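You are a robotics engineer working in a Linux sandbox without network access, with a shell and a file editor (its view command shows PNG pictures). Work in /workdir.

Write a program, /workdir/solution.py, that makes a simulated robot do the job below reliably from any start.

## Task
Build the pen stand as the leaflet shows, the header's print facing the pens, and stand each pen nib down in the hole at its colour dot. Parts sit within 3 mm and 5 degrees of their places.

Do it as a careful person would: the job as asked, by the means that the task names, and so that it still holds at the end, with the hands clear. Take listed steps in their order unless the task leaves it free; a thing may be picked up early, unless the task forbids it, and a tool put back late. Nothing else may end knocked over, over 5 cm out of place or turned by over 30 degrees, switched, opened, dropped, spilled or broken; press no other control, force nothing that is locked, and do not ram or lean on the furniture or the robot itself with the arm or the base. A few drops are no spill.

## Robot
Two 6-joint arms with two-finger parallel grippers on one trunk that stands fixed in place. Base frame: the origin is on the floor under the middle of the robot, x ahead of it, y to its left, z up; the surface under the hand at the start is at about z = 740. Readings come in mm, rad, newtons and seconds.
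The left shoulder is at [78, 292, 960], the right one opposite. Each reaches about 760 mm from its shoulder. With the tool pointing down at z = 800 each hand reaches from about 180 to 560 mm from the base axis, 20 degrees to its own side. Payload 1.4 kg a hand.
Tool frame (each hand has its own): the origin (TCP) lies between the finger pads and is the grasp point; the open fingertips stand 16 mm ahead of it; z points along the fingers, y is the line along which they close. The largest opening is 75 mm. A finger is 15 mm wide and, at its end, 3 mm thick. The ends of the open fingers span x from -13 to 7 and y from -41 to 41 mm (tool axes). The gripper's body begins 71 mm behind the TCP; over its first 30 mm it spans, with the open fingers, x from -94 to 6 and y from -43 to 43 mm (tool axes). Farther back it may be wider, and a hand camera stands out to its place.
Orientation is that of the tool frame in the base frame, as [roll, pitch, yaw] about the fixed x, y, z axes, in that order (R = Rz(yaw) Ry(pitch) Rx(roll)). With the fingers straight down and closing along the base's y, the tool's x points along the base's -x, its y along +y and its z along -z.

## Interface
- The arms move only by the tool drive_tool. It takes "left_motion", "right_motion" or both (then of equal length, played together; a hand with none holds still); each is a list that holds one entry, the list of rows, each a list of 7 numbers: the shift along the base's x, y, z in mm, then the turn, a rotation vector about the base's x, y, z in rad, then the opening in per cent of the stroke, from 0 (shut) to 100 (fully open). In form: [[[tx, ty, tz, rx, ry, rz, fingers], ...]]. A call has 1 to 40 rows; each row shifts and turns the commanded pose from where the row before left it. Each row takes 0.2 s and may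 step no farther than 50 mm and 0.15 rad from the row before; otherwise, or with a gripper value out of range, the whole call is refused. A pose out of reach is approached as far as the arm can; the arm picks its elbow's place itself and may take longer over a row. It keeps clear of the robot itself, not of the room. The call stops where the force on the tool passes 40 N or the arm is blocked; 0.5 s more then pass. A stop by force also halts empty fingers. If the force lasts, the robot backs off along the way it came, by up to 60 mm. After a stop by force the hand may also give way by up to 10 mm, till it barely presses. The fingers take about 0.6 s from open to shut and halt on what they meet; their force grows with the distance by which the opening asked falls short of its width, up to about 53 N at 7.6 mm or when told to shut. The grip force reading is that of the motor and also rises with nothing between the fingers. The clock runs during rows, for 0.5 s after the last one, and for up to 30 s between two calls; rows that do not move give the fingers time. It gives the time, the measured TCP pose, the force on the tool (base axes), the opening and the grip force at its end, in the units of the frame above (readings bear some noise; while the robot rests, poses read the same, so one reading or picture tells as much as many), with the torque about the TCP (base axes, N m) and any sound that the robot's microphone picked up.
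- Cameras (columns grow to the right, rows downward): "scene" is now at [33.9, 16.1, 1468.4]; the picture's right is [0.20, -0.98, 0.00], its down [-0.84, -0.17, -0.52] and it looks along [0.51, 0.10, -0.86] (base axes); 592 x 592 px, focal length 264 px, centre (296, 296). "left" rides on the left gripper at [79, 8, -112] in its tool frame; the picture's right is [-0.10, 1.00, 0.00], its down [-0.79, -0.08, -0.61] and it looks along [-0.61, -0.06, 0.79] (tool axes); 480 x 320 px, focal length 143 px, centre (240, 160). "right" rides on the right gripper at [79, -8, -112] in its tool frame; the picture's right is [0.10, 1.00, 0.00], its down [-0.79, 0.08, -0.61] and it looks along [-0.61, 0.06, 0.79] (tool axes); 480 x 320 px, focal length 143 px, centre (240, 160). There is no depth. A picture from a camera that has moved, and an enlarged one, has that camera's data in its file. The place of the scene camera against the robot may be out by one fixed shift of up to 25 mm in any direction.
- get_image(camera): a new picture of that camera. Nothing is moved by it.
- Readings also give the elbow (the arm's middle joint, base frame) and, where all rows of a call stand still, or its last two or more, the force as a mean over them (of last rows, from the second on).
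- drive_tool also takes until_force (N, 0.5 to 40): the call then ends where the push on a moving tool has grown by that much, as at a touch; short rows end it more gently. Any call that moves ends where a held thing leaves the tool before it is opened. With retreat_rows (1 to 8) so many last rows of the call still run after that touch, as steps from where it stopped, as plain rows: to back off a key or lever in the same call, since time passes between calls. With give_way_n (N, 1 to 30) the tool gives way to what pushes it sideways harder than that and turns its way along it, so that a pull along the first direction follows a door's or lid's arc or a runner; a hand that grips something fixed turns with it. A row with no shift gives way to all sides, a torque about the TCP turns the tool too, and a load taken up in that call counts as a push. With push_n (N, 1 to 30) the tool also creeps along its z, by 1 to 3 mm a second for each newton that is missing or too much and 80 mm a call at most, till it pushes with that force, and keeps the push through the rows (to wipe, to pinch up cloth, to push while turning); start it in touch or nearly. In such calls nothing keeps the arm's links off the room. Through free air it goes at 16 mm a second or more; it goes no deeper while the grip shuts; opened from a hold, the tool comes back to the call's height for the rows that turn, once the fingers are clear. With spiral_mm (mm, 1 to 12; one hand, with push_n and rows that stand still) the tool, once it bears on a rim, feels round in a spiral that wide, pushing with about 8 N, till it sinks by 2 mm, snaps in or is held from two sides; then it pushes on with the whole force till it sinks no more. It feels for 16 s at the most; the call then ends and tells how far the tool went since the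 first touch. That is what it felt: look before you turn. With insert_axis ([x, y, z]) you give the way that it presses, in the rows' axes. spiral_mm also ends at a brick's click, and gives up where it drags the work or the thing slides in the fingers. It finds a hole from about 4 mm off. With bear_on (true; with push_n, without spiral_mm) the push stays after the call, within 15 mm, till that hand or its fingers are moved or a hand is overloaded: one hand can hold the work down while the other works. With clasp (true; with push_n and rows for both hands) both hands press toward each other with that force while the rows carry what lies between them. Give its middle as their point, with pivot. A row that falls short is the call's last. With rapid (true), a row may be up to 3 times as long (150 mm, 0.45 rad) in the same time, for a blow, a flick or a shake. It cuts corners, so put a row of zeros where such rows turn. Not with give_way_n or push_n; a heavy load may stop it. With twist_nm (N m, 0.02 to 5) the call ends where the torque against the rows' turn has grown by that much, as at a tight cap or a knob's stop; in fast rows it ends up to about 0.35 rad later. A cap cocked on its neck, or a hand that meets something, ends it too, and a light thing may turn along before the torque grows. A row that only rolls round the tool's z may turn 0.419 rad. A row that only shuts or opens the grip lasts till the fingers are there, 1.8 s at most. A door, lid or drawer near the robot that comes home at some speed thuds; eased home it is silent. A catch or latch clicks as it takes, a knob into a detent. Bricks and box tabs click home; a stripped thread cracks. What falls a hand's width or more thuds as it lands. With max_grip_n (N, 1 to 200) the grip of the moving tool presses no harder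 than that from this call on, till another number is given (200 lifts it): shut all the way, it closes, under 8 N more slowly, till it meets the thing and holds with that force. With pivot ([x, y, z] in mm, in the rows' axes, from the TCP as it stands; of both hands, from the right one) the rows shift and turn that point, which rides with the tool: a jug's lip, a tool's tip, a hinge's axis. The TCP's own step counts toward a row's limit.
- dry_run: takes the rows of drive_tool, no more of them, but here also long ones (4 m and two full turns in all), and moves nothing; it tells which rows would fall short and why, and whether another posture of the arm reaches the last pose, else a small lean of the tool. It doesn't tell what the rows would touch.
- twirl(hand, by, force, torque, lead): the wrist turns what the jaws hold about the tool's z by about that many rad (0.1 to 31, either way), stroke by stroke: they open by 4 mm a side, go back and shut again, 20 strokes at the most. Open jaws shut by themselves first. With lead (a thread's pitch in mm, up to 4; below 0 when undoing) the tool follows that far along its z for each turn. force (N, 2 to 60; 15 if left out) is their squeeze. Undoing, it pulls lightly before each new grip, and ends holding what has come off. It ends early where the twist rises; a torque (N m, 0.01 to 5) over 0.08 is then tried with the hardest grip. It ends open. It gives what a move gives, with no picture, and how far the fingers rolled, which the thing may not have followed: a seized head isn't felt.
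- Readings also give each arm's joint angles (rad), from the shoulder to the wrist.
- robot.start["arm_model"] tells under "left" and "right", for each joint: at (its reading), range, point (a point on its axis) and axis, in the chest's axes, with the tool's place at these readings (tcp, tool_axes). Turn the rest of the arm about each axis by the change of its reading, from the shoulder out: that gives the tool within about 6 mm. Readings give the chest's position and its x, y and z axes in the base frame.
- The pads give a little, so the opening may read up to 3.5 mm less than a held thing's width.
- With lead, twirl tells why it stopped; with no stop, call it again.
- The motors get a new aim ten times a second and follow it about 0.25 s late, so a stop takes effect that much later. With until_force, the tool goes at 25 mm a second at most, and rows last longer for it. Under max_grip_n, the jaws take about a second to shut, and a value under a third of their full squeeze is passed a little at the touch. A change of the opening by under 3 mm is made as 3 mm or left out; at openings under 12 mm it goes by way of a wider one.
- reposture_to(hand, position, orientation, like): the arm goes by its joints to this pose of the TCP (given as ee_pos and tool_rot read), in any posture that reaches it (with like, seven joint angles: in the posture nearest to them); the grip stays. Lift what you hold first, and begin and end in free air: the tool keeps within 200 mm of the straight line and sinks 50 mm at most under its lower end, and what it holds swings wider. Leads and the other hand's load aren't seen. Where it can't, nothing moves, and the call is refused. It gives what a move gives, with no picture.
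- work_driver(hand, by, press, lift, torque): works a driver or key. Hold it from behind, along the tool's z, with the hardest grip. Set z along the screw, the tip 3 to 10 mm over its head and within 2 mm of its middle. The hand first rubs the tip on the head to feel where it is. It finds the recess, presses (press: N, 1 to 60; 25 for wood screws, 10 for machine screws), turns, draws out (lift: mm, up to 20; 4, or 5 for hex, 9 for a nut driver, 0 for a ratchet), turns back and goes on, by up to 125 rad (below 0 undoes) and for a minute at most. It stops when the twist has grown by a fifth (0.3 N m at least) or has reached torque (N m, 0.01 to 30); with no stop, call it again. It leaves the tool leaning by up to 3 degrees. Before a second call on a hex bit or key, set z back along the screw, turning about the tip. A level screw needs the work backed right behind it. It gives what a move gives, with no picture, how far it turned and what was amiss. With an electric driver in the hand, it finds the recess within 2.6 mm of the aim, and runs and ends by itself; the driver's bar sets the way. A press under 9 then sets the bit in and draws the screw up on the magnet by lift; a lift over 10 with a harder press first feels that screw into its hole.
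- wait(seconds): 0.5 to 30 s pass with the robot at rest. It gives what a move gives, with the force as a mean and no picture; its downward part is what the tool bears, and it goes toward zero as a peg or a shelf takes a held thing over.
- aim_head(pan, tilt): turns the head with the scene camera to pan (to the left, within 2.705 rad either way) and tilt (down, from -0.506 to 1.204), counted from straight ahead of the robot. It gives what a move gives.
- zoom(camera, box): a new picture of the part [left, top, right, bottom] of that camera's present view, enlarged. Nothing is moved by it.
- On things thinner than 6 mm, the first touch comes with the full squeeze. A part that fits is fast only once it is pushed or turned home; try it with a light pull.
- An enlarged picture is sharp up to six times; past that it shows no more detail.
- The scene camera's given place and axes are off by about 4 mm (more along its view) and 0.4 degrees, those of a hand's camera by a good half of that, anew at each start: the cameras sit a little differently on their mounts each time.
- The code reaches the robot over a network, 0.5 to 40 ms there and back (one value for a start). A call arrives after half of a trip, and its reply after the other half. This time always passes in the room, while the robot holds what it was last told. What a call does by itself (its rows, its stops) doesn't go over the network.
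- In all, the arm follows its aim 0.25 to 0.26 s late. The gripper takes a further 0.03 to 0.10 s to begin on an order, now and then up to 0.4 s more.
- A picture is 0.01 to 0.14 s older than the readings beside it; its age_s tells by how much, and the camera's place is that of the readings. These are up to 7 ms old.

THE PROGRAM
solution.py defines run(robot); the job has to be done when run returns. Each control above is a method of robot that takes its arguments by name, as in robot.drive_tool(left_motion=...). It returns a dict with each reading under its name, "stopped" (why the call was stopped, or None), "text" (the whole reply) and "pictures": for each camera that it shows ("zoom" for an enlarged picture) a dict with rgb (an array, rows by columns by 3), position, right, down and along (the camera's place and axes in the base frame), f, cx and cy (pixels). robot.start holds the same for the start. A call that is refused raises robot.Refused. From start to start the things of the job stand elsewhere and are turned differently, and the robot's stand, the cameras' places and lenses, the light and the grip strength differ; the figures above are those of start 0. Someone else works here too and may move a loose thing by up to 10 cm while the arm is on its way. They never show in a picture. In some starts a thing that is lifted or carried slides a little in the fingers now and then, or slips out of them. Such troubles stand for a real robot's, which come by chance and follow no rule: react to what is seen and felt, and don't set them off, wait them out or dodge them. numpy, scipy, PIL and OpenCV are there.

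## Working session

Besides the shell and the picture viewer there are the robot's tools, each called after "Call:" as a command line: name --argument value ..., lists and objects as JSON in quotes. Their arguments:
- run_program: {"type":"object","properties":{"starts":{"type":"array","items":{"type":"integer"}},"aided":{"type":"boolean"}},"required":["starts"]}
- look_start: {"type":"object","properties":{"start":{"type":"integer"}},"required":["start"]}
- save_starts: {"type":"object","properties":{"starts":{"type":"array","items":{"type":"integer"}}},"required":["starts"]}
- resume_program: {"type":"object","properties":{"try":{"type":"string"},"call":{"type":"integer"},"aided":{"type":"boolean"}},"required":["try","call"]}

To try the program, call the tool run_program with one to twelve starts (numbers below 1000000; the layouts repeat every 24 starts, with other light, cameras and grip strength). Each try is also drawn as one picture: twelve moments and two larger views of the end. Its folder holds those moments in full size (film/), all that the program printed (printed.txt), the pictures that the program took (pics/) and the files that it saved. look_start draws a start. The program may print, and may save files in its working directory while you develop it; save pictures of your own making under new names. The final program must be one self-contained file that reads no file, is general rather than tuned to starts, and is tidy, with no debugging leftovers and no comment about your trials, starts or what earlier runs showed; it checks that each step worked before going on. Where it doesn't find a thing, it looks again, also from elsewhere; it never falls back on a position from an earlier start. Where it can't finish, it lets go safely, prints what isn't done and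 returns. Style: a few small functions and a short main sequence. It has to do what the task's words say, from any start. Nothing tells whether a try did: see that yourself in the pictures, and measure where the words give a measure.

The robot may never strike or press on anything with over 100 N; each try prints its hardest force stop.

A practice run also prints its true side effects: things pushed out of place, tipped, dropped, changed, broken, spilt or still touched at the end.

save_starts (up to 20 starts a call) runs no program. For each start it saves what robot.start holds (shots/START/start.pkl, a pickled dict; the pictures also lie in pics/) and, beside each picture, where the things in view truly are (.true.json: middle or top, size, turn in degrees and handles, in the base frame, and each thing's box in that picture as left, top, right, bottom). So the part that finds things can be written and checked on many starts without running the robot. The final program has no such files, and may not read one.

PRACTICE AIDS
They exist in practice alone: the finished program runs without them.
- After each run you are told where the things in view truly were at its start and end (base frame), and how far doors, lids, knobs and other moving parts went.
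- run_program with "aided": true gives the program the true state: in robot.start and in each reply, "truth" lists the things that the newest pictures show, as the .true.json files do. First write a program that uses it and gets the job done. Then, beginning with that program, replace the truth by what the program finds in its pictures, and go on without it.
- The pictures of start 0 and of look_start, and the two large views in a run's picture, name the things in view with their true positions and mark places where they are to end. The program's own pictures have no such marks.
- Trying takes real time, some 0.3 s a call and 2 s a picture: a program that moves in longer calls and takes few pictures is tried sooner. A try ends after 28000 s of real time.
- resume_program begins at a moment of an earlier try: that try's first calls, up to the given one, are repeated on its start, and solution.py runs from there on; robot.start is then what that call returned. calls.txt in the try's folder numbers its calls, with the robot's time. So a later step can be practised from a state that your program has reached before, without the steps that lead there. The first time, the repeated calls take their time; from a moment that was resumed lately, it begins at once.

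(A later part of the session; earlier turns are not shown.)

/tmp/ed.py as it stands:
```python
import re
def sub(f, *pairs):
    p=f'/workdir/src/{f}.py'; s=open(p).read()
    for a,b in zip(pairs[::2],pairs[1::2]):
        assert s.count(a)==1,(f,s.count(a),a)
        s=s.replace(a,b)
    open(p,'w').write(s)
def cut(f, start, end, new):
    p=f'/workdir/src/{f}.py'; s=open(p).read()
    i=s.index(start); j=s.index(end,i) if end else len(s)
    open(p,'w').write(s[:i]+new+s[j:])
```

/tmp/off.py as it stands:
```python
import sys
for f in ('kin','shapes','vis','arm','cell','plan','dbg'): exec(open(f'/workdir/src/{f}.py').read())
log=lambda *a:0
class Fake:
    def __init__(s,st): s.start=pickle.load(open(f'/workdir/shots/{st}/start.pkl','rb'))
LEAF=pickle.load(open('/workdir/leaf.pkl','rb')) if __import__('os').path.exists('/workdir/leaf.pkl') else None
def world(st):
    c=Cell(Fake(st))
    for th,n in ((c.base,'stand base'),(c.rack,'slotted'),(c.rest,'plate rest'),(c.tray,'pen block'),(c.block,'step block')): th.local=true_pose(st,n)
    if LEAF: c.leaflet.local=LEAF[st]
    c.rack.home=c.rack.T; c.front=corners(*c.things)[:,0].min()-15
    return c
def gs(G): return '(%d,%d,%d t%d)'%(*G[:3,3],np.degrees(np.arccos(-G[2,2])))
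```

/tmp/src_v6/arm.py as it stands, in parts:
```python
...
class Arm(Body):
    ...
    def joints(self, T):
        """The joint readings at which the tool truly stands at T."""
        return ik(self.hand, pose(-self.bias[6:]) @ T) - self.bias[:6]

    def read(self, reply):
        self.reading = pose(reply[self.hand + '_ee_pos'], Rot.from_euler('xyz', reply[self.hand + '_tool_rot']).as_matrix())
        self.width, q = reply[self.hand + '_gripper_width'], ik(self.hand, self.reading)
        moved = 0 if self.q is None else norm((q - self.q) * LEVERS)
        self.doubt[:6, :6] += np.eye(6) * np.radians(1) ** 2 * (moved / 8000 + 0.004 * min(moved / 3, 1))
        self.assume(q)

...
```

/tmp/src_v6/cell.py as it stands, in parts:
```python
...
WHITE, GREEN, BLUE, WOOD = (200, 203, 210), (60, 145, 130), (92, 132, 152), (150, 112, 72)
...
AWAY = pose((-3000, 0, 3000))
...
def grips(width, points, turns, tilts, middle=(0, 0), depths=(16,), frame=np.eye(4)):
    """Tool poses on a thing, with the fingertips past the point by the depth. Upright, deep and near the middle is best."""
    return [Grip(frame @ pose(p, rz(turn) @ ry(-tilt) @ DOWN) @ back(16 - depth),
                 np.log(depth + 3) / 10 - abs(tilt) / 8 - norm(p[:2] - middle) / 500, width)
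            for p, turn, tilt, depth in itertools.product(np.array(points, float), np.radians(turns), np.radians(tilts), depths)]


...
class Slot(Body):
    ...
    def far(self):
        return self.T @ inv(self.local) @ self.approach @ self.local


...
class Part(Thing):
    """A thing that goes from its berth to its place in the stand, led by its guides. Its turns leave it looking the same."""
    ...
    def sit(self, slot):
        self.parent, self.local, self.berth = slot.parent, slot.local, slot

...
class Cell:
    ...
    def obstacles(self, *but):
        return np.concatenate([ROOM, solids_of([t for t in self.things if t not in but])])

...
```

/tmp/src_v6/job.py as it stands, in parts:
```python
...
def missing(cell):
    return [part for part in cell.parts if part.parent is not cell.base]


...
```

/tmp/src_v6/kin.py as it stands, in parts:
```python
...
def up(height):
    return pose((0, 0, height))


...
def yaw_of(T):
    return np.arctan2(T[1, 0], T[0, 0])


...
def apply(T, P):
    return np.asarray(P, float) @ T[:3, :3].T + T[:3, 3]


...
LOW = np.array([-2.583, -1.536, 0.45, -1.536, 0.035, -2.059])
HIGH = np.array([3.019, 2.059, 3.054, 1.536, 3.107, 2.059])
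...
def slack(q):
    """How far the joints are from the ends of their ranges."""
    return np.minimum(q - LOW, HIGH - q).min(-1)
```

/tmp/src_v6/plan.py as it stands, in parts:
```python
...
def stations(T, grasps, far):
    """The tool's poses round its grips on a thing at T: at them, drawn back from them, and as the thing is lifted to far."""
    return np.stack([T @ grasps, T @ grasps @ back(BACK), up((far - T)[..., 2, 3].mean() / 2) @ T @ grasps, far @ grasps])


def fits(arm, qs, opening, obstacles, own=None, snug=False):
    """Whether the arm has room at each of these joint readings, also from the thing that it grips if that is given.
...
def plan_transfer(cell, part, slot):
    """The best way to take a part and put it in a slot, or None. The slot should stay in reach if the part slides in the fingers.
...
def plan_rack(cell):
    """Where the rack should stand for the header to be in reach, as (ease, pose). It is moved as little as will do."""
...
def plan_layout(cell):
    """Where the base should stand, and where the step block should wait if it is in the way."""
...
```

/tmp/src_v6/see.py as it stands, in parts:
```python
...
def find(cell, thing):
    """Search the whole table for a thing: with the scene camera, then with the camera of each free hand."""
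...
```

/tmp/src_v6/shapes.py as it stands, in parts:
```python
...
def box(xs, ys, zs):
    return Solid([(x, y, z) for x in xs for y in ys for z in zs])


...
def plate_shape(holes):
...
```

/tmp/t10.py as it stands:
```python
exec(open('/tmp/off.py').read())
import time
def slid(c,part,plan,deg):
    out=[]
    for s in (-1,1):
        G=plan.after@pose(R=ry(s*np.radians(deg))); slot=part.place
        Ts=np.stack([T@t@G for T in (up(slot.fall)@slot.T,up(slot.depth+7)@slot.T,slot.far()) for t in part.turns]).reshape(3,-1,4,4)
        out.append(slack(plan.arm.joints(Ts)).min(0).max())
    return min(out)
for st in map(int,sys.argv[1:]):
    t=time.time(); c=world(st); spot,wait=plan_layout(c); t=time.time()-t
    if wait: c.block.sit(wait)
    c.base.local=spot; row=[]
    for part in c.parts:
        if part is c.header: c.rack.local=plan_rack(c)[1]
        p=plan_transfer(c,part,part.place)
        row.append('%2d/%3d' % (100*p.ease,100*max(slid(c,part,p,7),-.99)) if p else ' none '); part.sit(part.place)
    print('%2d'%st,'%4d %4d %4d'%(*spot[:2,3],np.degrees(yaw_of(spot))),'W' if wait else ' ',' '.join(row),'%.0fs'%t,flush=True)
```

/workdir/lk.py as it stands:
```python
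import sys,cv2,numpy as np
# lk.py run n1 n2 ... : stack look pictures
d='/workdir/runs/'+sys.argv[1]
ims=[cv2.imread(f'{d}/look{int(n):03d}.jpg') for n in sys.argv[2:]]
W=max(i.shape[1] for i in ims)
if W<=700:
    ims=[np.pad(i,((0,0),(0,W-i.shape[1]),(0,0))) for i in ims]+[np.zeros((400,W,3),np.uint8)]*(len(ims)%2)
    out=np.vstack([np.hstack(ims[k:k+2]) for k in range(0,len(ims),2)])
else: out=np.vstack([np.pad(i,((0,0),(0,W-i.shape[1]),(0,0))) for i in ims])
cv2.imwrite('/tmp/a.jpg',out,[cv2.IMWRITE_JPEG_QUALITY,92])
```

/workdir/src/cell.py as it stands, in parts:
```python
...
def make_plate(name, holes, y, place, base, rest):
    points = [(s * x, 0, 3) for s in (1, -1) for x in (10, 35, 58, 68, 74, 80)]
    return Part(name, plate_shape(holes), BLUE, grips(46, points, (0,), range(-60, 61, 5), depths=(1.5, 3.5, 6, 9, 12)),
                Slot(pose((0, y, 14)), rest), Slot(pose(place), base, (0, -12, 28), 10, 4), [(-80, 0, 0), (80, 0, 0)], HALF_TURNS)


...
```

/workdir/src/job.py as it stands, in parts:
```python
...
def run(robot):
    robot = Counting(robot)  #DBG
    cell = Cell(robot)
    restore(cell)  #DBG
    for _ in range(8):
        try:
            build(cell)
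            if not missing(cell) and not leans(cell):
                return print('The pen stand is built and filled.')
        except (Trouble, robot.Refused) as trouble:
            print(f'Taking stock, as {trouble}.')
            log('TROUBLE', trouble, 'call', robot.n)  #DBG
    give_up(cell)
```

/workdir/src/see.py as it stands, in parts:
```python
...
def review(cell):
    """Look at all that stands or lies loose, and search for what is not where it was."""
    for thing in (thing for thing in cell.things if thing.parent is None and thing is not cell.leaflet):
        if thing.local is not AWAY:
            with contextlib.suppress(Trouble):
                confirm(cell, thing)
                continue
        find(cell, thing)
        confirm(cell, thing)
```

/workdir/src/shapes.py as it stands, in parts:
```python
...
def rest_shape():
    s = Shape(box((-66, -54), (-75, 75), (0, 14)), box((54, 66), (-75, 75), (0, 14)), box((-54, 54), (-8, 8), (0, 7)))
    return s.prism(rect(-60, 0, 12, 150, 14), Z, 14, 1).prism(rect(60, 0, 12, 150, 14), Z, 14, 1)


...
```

View /workdir/runs/026_start57/film.png

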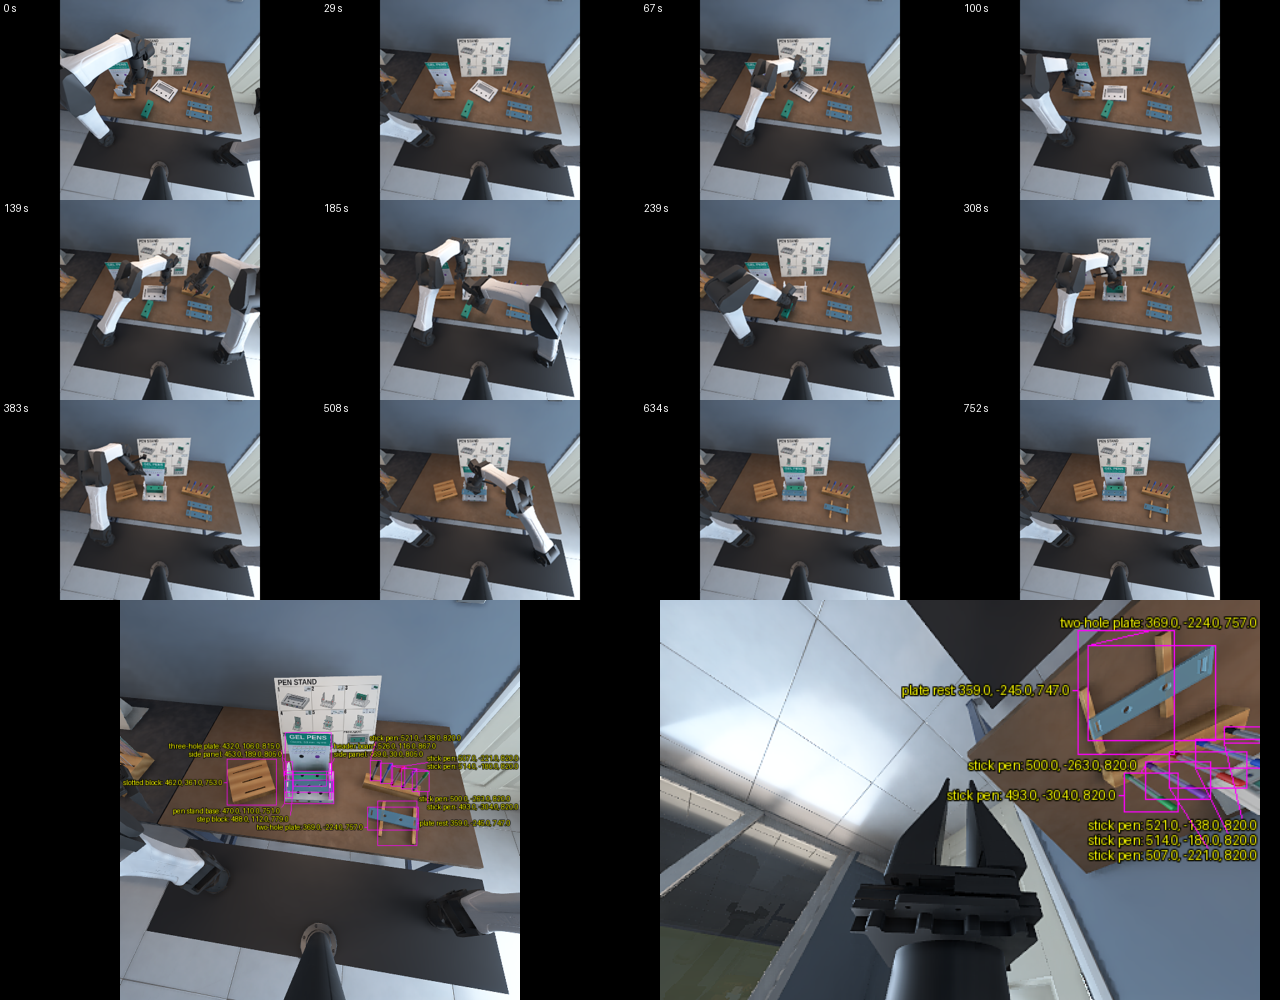

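```bash
cd /workdir; cat > /tmp/e5.py <<'E'
exec(open('/tmp/ed.py').read())
sub('cell','''    return Part(name, plate_shape(holes), BLUE, grips(46, points, (0,), range(-60, 61, 5), depths=(1.5, 3.5, 6, 9, 12)),
''','''    ends = grips(46, [(-91, 0, 3), (91, 0, 3)], (0,), (-4, 0, 4), depths=(13,))
    return Part(name, plate_shape(holes), BLUE, grips(46, points, (0,), range(-60, 61, 5), depths=(1.5, 3.5, 6, 9.5)) + ends,
''')
sub('shapes','box((-54, 54), (-8, 8), (0, 7)))','box((-54, 54), (-8, 8), (0, 5)))')
sub('see','''    for thing in (thing for thing in cell.things if thing.parent is None and thing is not cell.leaflet):
        if thing.local''','''    for thing in (thing for thing in cell.things if thing.local is AWAY):
        with contextlib.suppress(Trouble):
            find(cell, thing)
    for thing in (thing for thing in cell.things if thing.parent is None and thing is not cell.leaflet):
        if thing.local''','''"""Look at all that stands or lies loose, and search for what is not where it was."""''',
'''"""Look at all that stands or lies loose, and search for what is not where it was. What is lost may cover something else."""''')
sub('job','''    for _ in range(8):
        try:''','''    attempts = collections.Counter()
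    while attempts[len(missing(cell))] < 6:
        attempts[len(missing(cell))] += 1
        try:''')
E
python3 /tmp/e5.py
cat > /tmp/t15.py <<'E'
exec(open('/tmp/off.py').read())
import time
for st in map(int,sys.argv[1:]):
    t=time.time(); c=world(st); spot,wait=plan_layout(c); t=time.time()-t
    if wait: c.block.sit(wait)
    c.base.local=spot; row=[]
    for part in c.parts:
        if part is c.header: c.rack.local=plan_rack(c)[1]
        p=plan_transfer(c,part,part.place)
        tip=apply(p.before,(0,0,16))
        if 'plate' in part.name: row.append('%s %2d tip(%.0f,%.1f) t%d %s' % (p.arm.hand,100*p.ease,tip[0],tip[2],np.degrees(np.arccos(-p.before[2,2])),np.array(p.openings)))
        part.sit(part.place)
    print('%2d'%st,'%4d %4d %4d'%(*spot[:2,3],np.degrees(yaw_of(spot))),'W' if wait else ' ',' | '.join(row),'%.0fs'%t,flush=True)
E
(python3 /tmp/t15.py $(seq 0 11) > /tmp/o1.txt 2>&1 & python3 /tmp/t15.py $(seq 12 23) > /tmp/o2.txt 2>&1; wait; cat /tmp/o1.txt /tmp/o2.txt)
```

```text
 0  452  101  -83   right 25 tip(7,-2.4) t25 [96 96] | right 10 tip(-79,-0.3) t19 [96 56] 15s
 1  400   40  -84   right 25 tip(-11,-6.5) t4 [96 96] | right 16 tip(79,-0.3) t19 [96 56] 1s
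 2  440   20  -84   right 25 tip(-36,-2.9) t10 [96 96] | right 15 tip(91,-10.0) t0 [96 96] 2s
 3  460   40  -84   right 25 tip(-38,-2.2) t29 [96 96] | right 21 tip(79,-0.3) t19 [96 56] 2s
 4  380   40  -84 W right 25 tip(-10,-6.5) t0 [96 96] | right 22 tip(79,1.9) t40 [96 56] 6s
 5  320  -60  -84 W right 25 tip(-10,-6.5) t0 [96 96] | right 22 tip(91,-10.0) t0 [96 96] 2s
 6  380  140  -75 W left 25 tip(-8,-2.6) t19 [96 96] | right 11 tip(79,-0.3) t19 [96 56] 14s
 7  420   20  -84   right 21 tip(-10,-6.5) t0 [96 96] | right 13 tip(91,-10.0) t0 [96 96] 1s
 8  400   40  -84   right 25 tip(-11,-6.5) t4 [96 96] | right 24 tip(79,1.9) t40 [96 56] 2s
 9  480   80  -84   right 25 tip(-11,-0.2) t25 [96 96] | right 15 tip(79,-0.3) t19 [96 56] 7s
10  420    0  -84   right 25 tip(-10,-6.5) t0 [96 96] | right 18 tip(91,-10.0) t0 [96 96] 1s
11  400   60  -84   right 25 tip(-11,-6.5) t4 [96 96] | right  9 tip(79,-0.4) t14 [96 56] 7s
12  460  -80  -84   right 25 tip(-9,-3.0) t4 [96 96] | right 25 tip(91,-10.0) t0 [96 96] 1s
13  400  -20  -75   right 25 tip(-9,-3.0) t4 [96 96] | right 25 tip(91,-10.0) t0 [96 96] 1s
14  420  -40  -84   right 25 tip(10,-6.5) t0 [96 96] | right 25 tip(91,-10.0) t0 [96 96] 1s
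15  480  100  -84   right 25 tip(-13,-2.2) t29 [96 96] | right 11 tip(79,-0.3) t19 [96 56] 15s
16  420  -40  -84   right 25 tip(-10,-6.5) t0 [96 96] | right 25 tip(91,-10.0) t0 [96 96] 1s
17  420 -100  -84   right 25 tip(-9,-3.0) t4 [96 96] | right 25 tip(91,-10.0) t0 [96 96] 1s
18  440  120  -84   right 25 tip(7,-2.4) t25 [96 96] | right  5 tip(79,1.7) t29 [96 56] 10s
19  460   40  -84   right 25 tip(-38,-2.2) t29 [96 96] | right 21 tip(79,-0.3) t19 [96 56] 11s
20  420   60  -84   right 25 tip(-12,-2.6) t19 [96 96] | right 13 tip(-79,-0.3) t19 [96 56] 3s
21  440    0  -84   right 21 tip(-10,-3.0) t0 [96 96] | right 19 tip(91,-10.0) t0 [96 96] 1s
22  440   60  -84   right 25 tip(-13,-2.4) t25 [96 96] | right  7 tip(91,-10.0) t0 [96 96] 5s
23  460   60  -84   right 25 tip(-11,-0.2) t25 [96 96] | right 17 tip(79,-0.3) t19 [96 56] 8s
```

```bash
cd /workdir; sed -i 's|np.log(depth + 3) / 10|np.log(depth + 3) / 4|' src/cell.py
cat >> /tmp/t15.py <<'E'
    part=c.parts[5]; part.sit(part.origin)
    for p in c.pens: p.sit(p.origin)
    for arm in c.arms:
      for g in part.grips[-3:]:
        q0=arm.joints(stations(part.T,part.turns@g.pose,up(25)@part.T)); q1=arm.joints(stations(up(4)@part.place.T,part.turns@g.pose,part.place.far()))
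        s0,s1=slack(q0).min(0),slack(q1).min(0); j=s1.argmax()
        if s1[j]>-0.3 and 'V' in __import__('os').environ: print('      ',arm.hand,s0,s1,np.minimum(q1[:,j]-LOW,HIGH-q1[:,j]).min(0), fits(arm,q1[:,j],56,c.obstacles(part)))
E
(V=1 python3 /tmp/t15.py 1 3 4 6 > /tmp/o1.txt 2>&1 & V=1 python3 /tmp/t15.py 8 11 20 23 > /tmp/o2.txt 2>&1; wait; cat /tmp/o1.txt /tmp/o2.txt)
```

```text
 1  400    0  -84   right 25 tip(-10,-6.5) t0 [96 96] | right 16 tip(91,-10.0) t0 [96 96] 2s
       left [-2.53 -0.55] [-0.88 -0.05] [ 2.58  1.59  1.18  0.47  1.48 -0.05] True
       left [-2.32 -0.56] [-0.75 -0.08] [ 2.56  1.57  1.11  0.4   1.54 -0.08] True
       left [-2.13 -0.57] [-0.62 -0.11] [ 2.53  1.54  1.04  0.33  1.48 -0.11] False
       right [0.72 0.83] [ 0.19 -0.74] [2.61 1.48 1.   0.39 1.47 0.19] True
       right [0.69 0.79] [ 0.16 -0.63] [2.59 1.47 0.95 0.35 1.54 0.16] True
       right [0.66 0.76] [ 0.13 -0.52] [2.56 1.45 0.9  0.3  1.47 0.13] False
 3  480   60  -84   right 25 tip(-38,-2.2) t29 [96 96] | right 19 tip(79,-0.3) t19 [96 56] 3s
       left [-2.56 -0.79] [-0.99  0.16] [2.79 1.37 0.81 0.33 1.47 0.16] True
       left [-2.35 -0.8 ] [-0.88  0.13] [2.77 1.36 0.76 0.27 1.54 0.13] True
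       left [-2.14 -0.8 ] [-0.77  0.11] [2.74 1.33 0.69 0.21 1.47 0.11] False
       right [0.86 0.77] [-0.05 -1.6 ] [ 2.57  0.95 -0.03 -0.05  1.47  0.14] True
       right [0.82 0.74] [-0.25 -1.48] [ 2.54  0.86 -0.25 -0.21  1.54  0.12] True
 4  400   60  -84 W right 25 tip(-11,-6.5) t4 [96 96] | right 11 tip(79,-0.3) t19 [96 56] 7s
       left [-2.15 -0.54] [-0.51  0.11] [2.74 1.66 1.22 0.48 1.47 0.11] True
       left [-1.95 -0.55] [-0.4   0.08] [2.71 1.64 1.23 0.44 1.54 0.08] True
       left [-1.76 -0.57] [-0.29  0.04] [2.68 1.62 1.18 0.38 1.47 0.04] False
       right [0.74 0.82] [ 0.06 -1.16] [2.48 1.38 0.83 0.34 1.47 0.06] True
       right [0.71 0.87] [ 0.03 -1.04] [2.46 1.36 0.76 0.27 1.54 0.03] True
       right [0.7 0.9] [ 0.01 -0.91] [2.43 1.33 0.68 0.2  1.47 0.01] False
 6  380  140  -75 W left 25 tip(-8,-2.6) t19 [96 96] | right 11 tip(79,-0.3) t19 [96 56] 15s
       left [-1.12 -0.5 ] [0.02 0.17] [2.62 1.66 0.97 0.53 1.47 0.17] True
       left [-0.95 -0.52] [0.15 0.13] [2.34 1.21 0.46 0.15 1.54 1.4 ] True
       left [-0.79 -0.54] [0.26 0.09] [2.36 1.27 0.61 0.26 1.49 1.39] False
       right [0.47 0.73] [ 0.06 -1.59] [2.33 1.15 0.36 0.14 1.47 0.06] True
       right [0.42 0.81] [ 0.04 -1.46] [2.31 1.09 0.22 0.04 1.54 0.04] True
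       right [0.35 0.88] [-0.1  -1.33] [ 2.28  0.98  0.   -0.1   1.47  0.01] False
 8  400   60  -84   right 25 tip(-11,-6.5) t4 [96 96] | right 11 tip(79,-0.3) t19 [96 56] 7s
       left [-1.52  0.11] [-0.51  0.11] [2.74 1.66 1.22 0.48 1.47 0.11] True
       left [-1.39  0.09] [-0.4   0.08] [2.71 1.64 1.23 0.44 1.54 0.08] True
       left [-1.26  0.07] [-0.29  0.04] [2.68 1.62 1.18 0.38 1.47 0.04] False
       right [0.22 0.65] [ 0.06 -1.16] [2.48 1.38 0.83 0.34 1.47 0.06] True
       right [0.16 0.74] [ 0.03 -1.04] [2.46 1.36 0.76 0.27 1.54 0.03] True
       right [0.1  0.83] [ 0.01 -0.91] [2.43 1.33 0.68 0.2  1.47 0.01] False
11  400   60  -84   right 25 tip(-11,-6.5) t4 [96 96] | right  9 tip(79,-0.4) t14 [96 56] 7s
       left [-1.33 -0.42] [-0.51  0.11] [2.74 1.66 1.22 0.48 1.47 0.11] True
       left [-1.16 -0.44] [-0.4   0.08] [2.71 1.64 1.23 0.44 1.54 0.08] True
       left [-0.99 -0.46] [-0.29  0.04] [2.68 1.62 1.18 0.38 1.47 0.04] False
       right [0.36 0.78] [ 0.06 -1.16] [2.48 1.38 0.83 0.34 1.47 0.06] True
       right [0.36 0.86] [ 0.03 -1.04] [2.46 1.36 0.76 0.27 1.54 0.03] True
       right [0.37 0.93] [ 0.01 -0.91] [2.43 1.33 0.68 0.2  1.47 0.01] False
20  400   80  -75   left 25 tip(-7,-2.2) t29 [96 96] | right 15 tip(-91,-10.0) t0 [96 96] 5s
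       left [-1.54 -0.42] [-0.5  -0.02] [ 2.77  1.76  1.09  0.52  1.47 -0.02] True
       left [-1.37 -0.43] [-0.38 -0.05] [ 2.74  1.73  1.14  0.47  1.54 -0.05] True
       left [-1.2  -0.45] [-0.26 -0.08] [ 2.71  1.71  1.18  0.41  1.48 -0.08] False
       right [0.27 0.84] [ 0.19 -1.18] [2.46 1.24 0.55 0.22 1.47 0.19] True
       right [0.27 0.84] [ 0.16 -1.07] [2.44 1.22 0.48 0.16 1.54 0.17] True
       right [0.27 0.78] [ 0.09 -0.96] [2.41 1.18 0.39 0.09 1.47 0.14] False
23  460   60  -84   right 25 tip(-38,-2.4) t25 [96 96] | right 17 tip(79,-0.3) t19 [96 56] 8s
       left [-1.66 -0.42] [-0.87  0.15] [2.78 1.45 0.95 0.38 1.47 0.15] True
       left [-1.48 -0.43] [-0.75  0.12] [2.76 1.43 0.89 0.33 1.54 0.12] True
       left [-1.31 -0.45] [-0.64  0.09] [2.73 1.41 0.83 0.27 1.47 0.09] False
       right [0.56 0.77] [ 0.12 -1.49] [2.55 1.13 0.34 0.13 1.47 0.12] True
       right [0.55 0.84] [ 0.03 -1.36] [2.52 1.08 0.21 0.03 1.54 0.1 ] True
       right [0.51 0.91] [-0.1  -1.24] [ 2.5   0.97  0.   -0.1   1.47  0.07] False
```

```bash
cd /workdir; cat > /tmp/e6.py <<'E'
exec(open('/tmp/ed.py').read())
sub('cell','''    ends = grips(46, [(-91, 0, 3), (91, 0, 3)], (0,), (-4, 0, 4), depths=(13,))
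''','''    ends = grips(46, [(91.5, 0, 3)], (0,), (-4, 0), depths=(13,)) + grips(46, [(-98, 0, 2.5)], (0,), (47, 50, 53), depths=(13,))
''')
E
python3 /tmp/e6.py
(V=1 python3 /tmp/t15.py 0 3 4 6 > /tmp/o1.txt 2>&1 & V=1 python3 /tmp/t15.py 8 11 9 23 > /tmp/o2.txt 2>&1; wait; cat /tmp/o1.txt /tmp/o2.txt | grep -v "^  *left")
```

```text
 0  440  140  -84   right 25 tip(7,-2.2) t29 [96 96] | left 25 tip(-88,-5.9) t50 [96 96] 4s
       right [-0.8  0.3] [-3.53  0.76] [2.47 1.24 0.77 0.76 0.79 1.01] False
       right [-0.82  0.29] [-3.68  0.73] [2.48 1.25 0.82 0.82 0.73 1.01] False
       right [-0.84  0.2 ] [-3.82  0.68] [2.5  1.26 0.87 0.88 0.68 1.02] False
 3  420   40  -84   right 25 tip(-11,-6.5) t4 [96 96] | left 25 tip(-88,-5.9) t50 [96 96] 1s
       right [-0.38 -0.47] [-2.45  0.68] [2.65 1.44 1.08 0.68 0.73 0.75] False
       right [-0.43 -0.51] [-2.58  0.68] [2.67 1.44 1.1  0.7  0.68 0.73] True
       right [-0.48 -0.56] [-2.71  0.62] [2.68 1.44 1.12 0.73 0.62 0.72] True
 4  480   40  -66   right 24 tip(-92,-10.0) t0 [70 96] | left 25 tip(-88,-5.9) t50 [96 96] 1s
 6  400  140  -93 W right 25 tip(8,-2.6) t19 [96 96] | left 11 tip(-88,-5.9) t50 [96 96] 6s
       right [-0.7   0.03] [-3.55  0.89] [2.38 1.5  1.24 1.14 0.89 1.28] False
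       right [-0.73 -0.04] [-3.71  0.85] [2.4  1.51 1.25 1.22 0.85 1.29] True
       right [-0.76 -0.12] [-3.86  0.8 ] [2.41 1.52 1.2  1.3  0.8  1.31] True
 8  400   60  -84   right 25 tip(-11,-6.5) t4 [96 96] | right 25 tip(88,-5.9) t50 [96 96] 1s
       right [-0.77  0.33] [-2.54  0.75] [2.58 1.49 1.18 0.78 0.75 0.84] False
       right [-0.79  0.25] [-2.68  0.69] [2.6  1.5  1.21 0.81 0.69 0.82] True
       right [-0.82  0.17] [-2.81  0.64] [2.62 1.5  1.23 0.85 0.64 0.81] True
11  400  100  -93   right 25 tip(34,-6.5) t4 [96 96] | left 25 tip(-88,-5.9) t50 [96 96] 2s
       right [-0.74 -0.09] [-3.15  0.85] [2.46 1.56 1.23 1.1  0.85 1.19] False
       right [-0.77 -0.17] [-3.29  0.8 ] [2.48 1.57 1.18 1.17 0.8  1.19] True
       right [-0.79 -0.25] [-3.44  0.75] [2.5  1.58 1.14 1.24 0.75 1.2 ] True
 9  460   40 -102   right 25 tip(34,-6.5) t4 [96 96] | left 11 tip(-88,-5.9) t50 [96 96] 6s
       right [-0.59 -0.18] [-3.14  0.85] [2.63 1.56 1.24 1.09 0.85 1.18] False
       right [-0.62 -0.24] [-3.29  0.8 ] [2.64 1.57 1.19 1.16 0.8  1.18] True
       right [-0.66 -0.3 ] [-3.43  0.74] [2.66 1.58 1.14 1.23 0.74 1.19] True
23  460   40 -102   right 25 tip(34,-6.5) t4 [96 96] | left 11 tip(-88,-5.9) t50 [96 96] 6s
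       right [-0.64 -0.11] [-3.14  0.85] [2.63 1.56 1.24 1.09 0.85 1.18] False
       right [-0.67 -0.18] [-3.29  0.8 ] [2.64 1.57 1.19 1.16 0.8  1.18] True
       right [-0.71 -0.25] [-3.43  0.74] [2.66 1.58 1.14 1.23 0.74 1.19] True
```

```bash
cd /workdir; (python3 /tmp/t15.py $(seq 0 11) > /tmp/o1.txt 2>&1 & python3 /tmp/t15.py $(seq 12 23) > /tmp/o2.txt 2>&1; wait; cat /tmp/o1.txt /tmp/o2.txt);  (python3 /tmp/t10.py $(seq 0 11) > /tmp/o1.txt 2>&1 & python3 /tmp/t10.py $(seq 12 23) > /tmp/o2.txt 2>&1; wait; cat /tmp/o1.txt /tmp/o2.txt)
```

```text
 0  440  140  -84   right 25 tip(7,-2.2) t29 [96 96] | left 25 tip(-88,-5.9) t50 [96 96] 4s
 1  420   40  -84   right 25 tip(-11,-6.5) t4 [96 96] | left 25 tip(-88,-5.9) t50 [96 96] 2s
 2  420   20  -84   right 16 tip(10,-6.5) t0 [96 96] | right 16 tip(91,-10.0) t4 [96 96] 1s
 3  420   40  -84   right 25 tip(-11,-6.5) t4 [96 96] | left 25 tip(-88,-5.9) t50 [96 96] 1s
 4  480   40  -66   right 24 tip(-92,-10.0) t0 [70 96] | left 25 tip(-88,-5.9) t50 [96 96] 1s
 5  320  -60  -84 W right 25 tip(-10,-6.5) t0 [96 96] | right 25 tip(91,-10.0) t4 [96 96] 2s
 6  400  140  -93 W right 25 tip(8,-2.6) t19 [96 96] | left 11 tip(-88,-5.9) t50 [96 96] 6s
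 7  420   20  -84   right 21 tip(-10,-6.5) t0 [96 96] | right 16 tip(91,-10.0) t4 [96 96] 2s
 8  400   60  -84   right 25 tip(-11,-6.5) t4 [96 96] | right 25 tip(88,-5.9) t50 [96 96] 1s
 9  460   40 -102   right 25 tip(34,-6.5) t4 [96 96] | left 11 tip(-88,-5.9) t50 [96 96] 6s
10  420    0  -84   right 25 tip(-10,-6.5) t0 [96 96] | right 20 tip(91,-10.0) t4 [96 96] 1s
11  400  100  -93   right 25 tip(34,-6.5) t4 [96 96] | left 25 tip(-88,-5.9) t50 [96 96] 2s
12  460  -80  -84   right 25 tip(92,-10.0) t0 [96 96] | right 25 tip(92,-10.0) t0 [96 96] 1s
13  400  -20  -75   right 25 tip(-9,-3.0) t4 [96 96] | right 25 tip(92,-10.0) t0 [96 96] 1s
14  420  -40  -84   right 25 tip(10,-6.5) t0 [96 96] | right 25 tip(92,-10.0) t0 [96 96] 1s
15  480  140  -84   right 25 tip(7,-1.9) t35 [96 96] | left 25 tip(-88,-5.9) t50 [96 96] 7s
16  420  -40  -84   right 25 tip(-10,-6.5) t0 [96 96] | right 25 tip(92,-10.0) t0 [96 96] 1s
17  420 -100  -84   right 25 tip(92,-10.0) t0 [96 96] | right 25 tip(92,-10.0) t0 [96 96] 1s
18  440  120  -84   right 25 tip(7,-2.4) t25 [96 96] | left 25 tip(-88,-5.9) t50 [96 96] 7s
19  460   40  -84   right 25 tip(-38,-2.2) t29 [96 96] | right 16 tip(91,-10.0) t4 [96 96] 12s
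20  420   80  -84   right 25 tip(8,-2.6) t19 [96 96] | left 25 tip(-88,-5.9) t50 [96 96] 1s
21  440    0  -84   right 21 tip(-10,-3.0) t0 [96 96] | right 22 tip(91,-10.0) t4 [96 96] 1s
22  420   60  -84   right 25 tip(-12,-2.6) t19 [96 96] | right  8 tip(91,-10.0) t4 [96 96] 4s
23  460   40 -102   right 25 tip(34,-6.5) t4 [96 96] | left 11 tip(-88,-5.9) t50 [96 96] 6s
 0  440  140  -84   25/ 20 23/ 11 25/ 40 25/ 31 25/ 27 25/ 40 25/ 86 25/ 33 25/ 44 25/ 27 25/ 61 4s
 1  420   40  -84   25/  6 23/  9 25/ 36 25/ 25 25/ 19 25/ 57 25/ 29 25/ 57 25/ 37 25/ 10 25/ 24 2s
 2  420   20  -84   25/ 27 25/ 30 25/ 32 25/ 23 16/ 15 16/ 11 25/ 44 25/ 23 25/ 44 25/ 18 25/ 28 1s
 3  420   40  -84   18/  6 25/ 15 25/ 36 16/ 14 25/ 19 25/ 57 25/ 29 25/ 57 25/ 37 25/ 10 25/ 24 1s
 4  480   40  -66    9/  7 25/ 25 25/ 51 25/ 12 24/ 33 25/ 75 25/ 44 25/ 57 25/  5 25/ 30 25/ 39 1s
 5  320  -60  -84 W 14/ 11 25/ 37 25/ 43 24/ 27 25/ 55 25/ 33 25/ 46 25/ 48 25/ 41 25/ 44 25/ 45 2s
 6  400  140  -93 W 25/ 15 25/ 20 25/ 45 25/ 21 25/  9 11/ 12 25/ 71 25/  3 25/ 57 25/ 49 25/ 37 6s
 7  420   20  -84   13/ 27 24/ 32 25/ 12 24/ 54 21/ 15 16/ 11 25/ 44 25/ 23 25/ 44 25/ 18 25/ 28 1s
 8  400   60  -84   25/ 11 25/ 19 25/ 44 18/ 19 25/ 15 25/ 59 25/ 29 25/ 57 25/ 35 25/  9 25/ 24 1s
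 9  460   40 -102   25/ 40 25/ 39 19/  6 25/ 15 25/  9 11/ 24 25/ 49 25/ 46 25/ 43 25/ 32 25/ 10 6s
10  420    0  -84   25/ 39 25/ 26 25/ 27 25/ 37 25/ 24 20/ 16 25/ 55 25/ 28 25/ 10 25/ 24 25/ 31 1s
11  400  100  -93   25/ 30 25/ 17 25/ 54 25/ 43 25/  8 25/ 31 25/ 70 25/ 46 25/ 42 25/ 32 25/ 10 2s
12  460  -80  -84   25/ 81 25/ 20 16/ 12 25/ 35 25/ 42 25/ 32 25/ 20 25/ 30 25/ 22 25/ 29 25/ 33 1s
13  400  -20  -75   13/ 11 25/ 29 25/ 29 24/ 47 25/ 33 25/ 32 25/ 28 25/ 35 25/ 27 25/ 33 25/ 62 1s
14  420  -40  -84   25/ 69 25/ 20 25/ 30 25/ 33 25/ 37 25/ 22 25/ 25 25/ 35 25/ 24 25/ 32 25/ 13 1s
15  480  140  -84   25/ 23 19/ 21 25/ 27 25/ 12 25/ -4 25/ 43 25/ 65 25/ 92 25/  9 25/ 53 25/ 32 7s
16  420  -40  -84   25/ 73 25/ 23 25/ 45 25/ 51 25/ 37 25/ 22 25/ 25 25/ 35 25/ 24 25/ 32 25/ 13 1s
17  420 -100  -84   25/ 91 25/ 25 25/ 38 25/ 29 25/ 47 25/ 36 25/ 37 25/ 41 24/ 11 25/ 15 25/ 18 1s
18  440  120  -84   25/ 13 24/ 11 25/ 39 18/ 11 25/ 25 25/ 50 25/ 58 25/ 48 25/ 60 25/ 45 25/ 25 6s
19  460   40  -84   24/ 42 24/ 20 25/ 18 11/ 16 25/ 59 16/ 11 25/ 52 25/ 34 25/ 60 25/ 38 25/  8 12s
20  420   80  -84   16/ 37 25/ 19 25/ 41 23/ 24 25/ 50 25/ 55 25/ 52 25/ 39 25/ 56 25/ 38 25/ 11 1s
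21  440    0  -84   25/ 20 25/ 18 25/ 15 25/ 26 21/ 16 22/ 18 25/ 43 25/ 20 25/ 44 25/ 18 25/ 27 2s
22  420   60  -84   25/ 29 25/ 14 25/ 15 21/ 19 25/ 50  8/  3 25/  5 25/ 53 25/ 18 25/ 44 25/ 18 5s
23  460   40 -102   25/ 40 25/ 39 25/ 22 18/ 15 25/  9 11/ 24 25/ 49 25/ 46 25/ 43 25/ 32 25/ 10 6s
```

```bash
cd /workdir; grep -n -B60 -m1 "pen does not go in" runs/026_start56/log.txt | cut -c1-200; grep -n -B12 -m1 "base is not where" runs/026_start56/log.txt runs/026_start54/log.txt -h | cut -c1-200
```

```text
452-SEATED pen [ 0.21  0.1   0.1   0.58  0.49 -0.  ]
453-CHECKPOINT 535 t 861.1
454-PICK pen right 0.25 [  0.     0.   132.    76.37 132.27 -20.46] (np.int64(61), np.int64(61))
455-   route right 2 22 19 27
456-  look 109 pen:79/91 penblo:90/94 all 86/93 z 2.3
457-    settle right [ 0.43  0.48 -0.3  -0.24  0.18 -0.18] 0.8 [0. 0. 0. 0. 0. 0.]
458-  look 110 pen:80/90 penblo:93/85 all 88/88 z 0.7
459-    settle right [ 0.11  0.03 -0.63 -0.13  0.04 -0.03] 0.6 [0. 0. 0. 0. 0. 0.]
460-   at grasp [ 0.11  0.03 -0.63 -0.13  0.04 -0.03]
461-   width pen 9.8
462-    settle right [ 0.36  0.13 -0.55  0.1   0.35 -0.14] 0.7 [0. 0. 0. 0. 0. 0.]
463-  look 111 pen:94/88 all 94/88 z 0.6
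464-   in hand [ 0.38 -0.11  0.19 -0.2  -0.11  0.12] 9.8
465-   route right 2 22 16 24
466-   watch 9 [np.float64(0.241), np.float64(0.276), np.float64(0.276)] True
467-  look 112 base:98/95/98 rights:98/97/94 leftsi:88/85/89 stepbl:97/92/96 header:76/90/98 frontp:98/97/98 backpl:98/98/94 pen:91/89/92 pen:88/86/91 pen:92/86/93 pen:87/90/95 pen:97/96/87 all 95/93/
468-   part off 98 [ 6.12  2.32 -3.09 -0.06 -1.21 -0.11] in hand [-0.23 -0.1   1.44 -0.17  0.    0.09]
469-    settle right [-0.24 -0.08 -0.88 -0.15  0.17 -0.24] 1.1 [0. 0. 0. 0. 0. 0.]
470-  look 113 base:98/96/98 rights:98/97/90 leftsi:89/84/90 stepbl:97/92/96 header:75/92/98 frontp:98/97/98 backpl:98/98/90 pen:89/88/93 pen:84/86/92 pen:92/86/93 pen:88/90/93 pen:97/95/89 all 95/93/
471-   part off 79 [ 0.19 -0.97  3.75 -0.16 -0.15  0.37] in hand [-0.26 -0.11  1.54 -0.14  0.    0.07]
472-    settle right [ 0.32  0.99 -0.82 -0.24  0.22 -0.12] 1.9 [0. 0. 0. 0. 0. 0.]
473-    settle right [-0.62  0.32  0.27  0.1   0.03 -0.01] 0.7 [-0.05 -0.02  0.2  -0.38  0.17  0.07]
474-    settle right [ 0.3  -0.18  0.33 -0.02  0.04 -0.21] 0.6 [-0.09 -0.09  0.31 -0.42  0.1   0.03]
475-  look 114 base:98/96/98 rights:97/97/94 leftsi:89/83/89 stepbl:97/92/96 header:97/90/98 frontp:98/97/96 backpl:98/98/95 pen:89/93/91 pen:82/87/92 pen:91/87/92 pen:88/88/93 pen:97/97/87 all 96/93/
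476-   part off 79 [-0.04 -0.08 -0.4   0.07 -0.06  0.23] in hand [-0.28 -0.07  1.48 -0.11 -0.04  0.05]
477-    lower (0, 0, 0) [ 0.28 -0.75  0.16  0.23  0.1   0.19] -0.3
478-    lower (0, 0, 0) [ 0.92 -0.26 -0.45  0.05 -0.13  0.3 ] -0.1
479-    lower (0, 0, 0) [ 0.84 -0.55 -0.46 -0.04 -0.12  0.05] -0.0
480-  look 115 base:98/95/98 rights:92/94/91 leftsi:92/87/87 stepbl:95/92/89 header:98/91/96 frontp:98/96/97 backpl:97/98/87 pen:79/53/63 pen:80/85/95 pen:88/89/95 pen:84/86/92 pen:80/91/78 all 94/90/
481-   part off 0 [-1.83  2.19  3.16  0.32  0.43  0.13] in hand [-2.22 -0.11  2.37 -0.1  -0.36  0.04]
482-  look 116 base:98/98/97 rights:98/96/91 leftsi:95/85/88 stepbl:97/96/93 header:96/91/98 frontp:98/97/97 backpl:98/98/91 pen:88/89/91 pen:76/89/90 pen:92/89/95 pen:88/88/93 pen:97/97/89 all 96/93/
483-   part off 79 [ 2.29 -2.61  3.43 -0.29 -0.13 -0.11] in hand [-0.14 -0.03  1.49 -0.07 -0.08  0.01]
484-    settle right [-0.34 -0.47 -0.4  -0.06 -0.16  0.16] 0.7 [-0.09 -0.1   0.29 -0.41  0.1   0.1 ]
485-  look 117 base:98/98/98 rights:96/97/92 leftsi:92/83/87 stepbl:97/96/94 header:97/90/98 frontp:98/97/98 backpl:98/98/89 pen:87/91/88 pen:84/89/92 pen:91/89/95 pen:88/84/94 pen:95/97/80 all 96/93/
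486-   part off 79 [ 0.9   1.07  3.64  0.02  0.22 -0.24] in hand [-0.07 -0.07  1.32 -0.09 -0.1   0.02]
487-    settle right [ 0.23 -1.13 -0.64 -0.09 -0.11  0.03] 1.2 [-0.09 -0.1   0.29 -0.41  0.1   0.1 ]
488-    settle right [-0.32 -1.12 -0.02  0.15 -0.01  0.03] 1.4 [-0.02 -0.05  0.24 -0.39  0.17  0.14]
489-    settle right [-0.47 -0.35 -0.28 -0.02  0.11 -0.07] 0.6 [ 0.01 -0.07  0.28 -0.4   0.14  0.16]
490-  look 118 base:98/98/98 rights:96/97/91 leftsi:95/82/85 stepbl:97/96/93 header:97/91/98 frontp:98/97/97 backpl:98/98/94 pen:89/91/91 pen:88/91/91 pen:91/88/93 pen:88/88/93 pen:95/97/86 all 97/93/
491-   part off 79 [ 0.    0.19  0.29 -0.03 -0.06  0.14] in hand [-0.05 -0.1   1.39 -0.07 -0.13  0.01]
492-    lower (0, 0, 0) [ 0.4   0.45  0.13 -0.11  0.06  0.07] -0.3
493-    lower (0, 0, 0) [ 1.04 -0.13 -0.29  0.04  0.06  0.02] -0.3
494-    lower (0, 0, 0) [ 0.78 -0.58 -0.08  0.   -0.05  0.07] -0.3
495-  look 119 base:98/98/98 rights:92/97/91 leftsi:92/84/86 stepbl:95/94/92 header:98/93/96 frontp:98/97/98 backpl:97/97/90 pen:91/87/97 pen:80/90/83 pen:89/88/86 pen:80/86/91 pen:80/91/69 all 95/93/
496-   part off 0 [-1.76  2.67  3.02  0.39  0.32  0.09] in hand [-2.43 -0.16  2.23 -0.06 -0.48 -0.  ]
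497-  look 120 base:98/98/97 rights:98/97/90 leftsi:94/85/86 stepbl:97/90/93 header:97/93/98 frontp:98/97/97 backpl:98/97/92 pen:89/89/93 pen:85/84/75 pen:92/89/90 pen:49/69/93 pen:97/97/89 all 93/92/
498-   part off 79 [ 2.17 -3.27  2.28 -0.48 -0.24 -0.07] in hand [ 0.04 -0.1   1.27 -0.09 -0.21 -0.01]
499-    settle right [ 0.68 -0.4  -0.48 -0.02 -0.   -0.14] 1.0 [ 0.02 -0.11  0.38 -0.5   0.15  0.19]
500-  look 121 base:98/97/98 rights:98/96/94 leftsi:88/82/92 stepbl:97/94/96 header:97/93/98 frontp:98/97/96 backpl:98/96/89 pen:92/89/90 pen:88/87/77 pen:93/89/93 pen:47/77/94 pen:97/97/85 all 93/92/
501-   part off 79 [ 1.56 -0.16  3.24  0.   -0.09  0.05] in hand [ 0.03 -0.12  1.38 -0.1  -0.17 -0.01]
502-    settle right [ 0.31 -0.44 -0.68 -0.08  0.07  0.02] 0.9 [ 0.02 -0.11  0.38 -0.5   0.15  0.19]
503-    settle right [-0.42 -0.46  0.17  0.17 -0.06 -0.02] 1.0 [ 0.05 -0.09  0.39 -0.55  0.19  0.22]
504-    settle right [ 0.42 -0.63  0.61  0.09  0.23  0.02] 1.2 [ 0.05 -0.11  0.41 -0.53  0.14  0.22]
505-  look 122 base:98/98/98 rights:98/97/93 leftsi:95/86/84 stepbl:97/92/96 header:97/92/98 frontp:98/97/97 backpl:98/96/90 pen:91/91/93 pen:83/86/71 pen:93/92/91 pen:50/78/93 pen:97/95/81 all 93/93/
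506-   part off 79 [ 0.54 -0.1  -0.79 -0.1  -0.17 -0.04] in hand [-0.02 -0.13  1.37 -0.12 -0.21 -0.01]
507-    lower (0, 0, 0) [-0.87  0.07 -1.12  0.05 -0.21  0.02] 1.4
508-    lower (0, 0, 0) [ 0.94 -0.13  0.11 -0.   -0.09  0.11] -0.6
509-    lower (0, 0, 0) [ 0.9  -0.67 -0.75  0.05 -0.09  0.01] 0.2
510-  look 123 base:98/97/96 rights:96/97/94 leftsi:93/82/88 stepbl:95/92/95 header:98/92/96 frontp:98/97/96 backpl:97/96/90 pen:87/89/97 pen:80/90/83 pen:89/90/92 pen:83/86/84 pen:80/91/78 all 95/93/
511-   part off 0 [-2.33  1.72  2.45  0.28  0.66  0.13] in hand [-2.39 -0.19  2.24 -0.11 -0.56 -0.02]
512:TROUBLE the pen does not go in call 611
30-   no plan for header
31-   layout [440.  40. 740.   0.   0. -84.] 0
32-   no plan for back plate
33-   layout [400.  60. 740.  -0.  -0. -93.] 0
34-STROKE base left [  0.  55.  32.   0. 180.   0.] 55 55 [400.  60. 740.   0.   0. -84.]
35-   route right 1 30 60 60
36-   route left 1 22 60 39
37-  look 5 base:99/99 all 99/99 z 2.7
38-    settle left [-0.02  0.69  0.54 -0.06  0.11  0.06] 0.9 [0. 0. 0. 0. 0. 0.]
39-  look 6 base:6/10 all 6/10 z 2.2
40-   SUSPECTS ['base', 'left hand']
41-  look 7 base:28/9 all 28/9 z 2.5
42:TROUBLE the base is not where it was call 34
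--
132-   part off 14 [0.46 0.36 0.74 0.22 0.01 0.11] in hand [-1.06 -0.06 -0.2  -0.04 -0.25 -0.08]
133-    lower (0, 0, 0) [-0.12  0.64 -0.22 -0.   -0.01 -0.11] 0.2
134-  look 10 stepbl:95/93/92 all 95/93/92 z 0.5
135-   part off 0 [ 0.22 -1.52 -0.12 -0.37  0.06  0.06] in hand [-1.03 -0.06 -0.21 -0.02 -0.19 -0.09]
136-  look 11 stepbl:95/88/98 all 95/88/98 z 1.8
137-SEATED step block [ 0.07 -2.48 -0.45 -0.16  0.03  0.07]
138-STROKE base left [  0.  55.  32.   0. 180.   0.] 28 28 [380. 140. 740.   0.   0. -75.]
139-   route right 2 30 49 60
140-   route left 2 22 24 39
141-  look 12 base:2/6 all 2/6 z 1.8
142-   SUSPECTS ['base', 'left hand']
143-  look 13 base:4/17 all 4/17 z 2.1
144:TROUBLE the base is not where it was call 67
```

```bash
cd /workdir; python3 lk.py 026_start56 115 119
```

```text
(no output)
```

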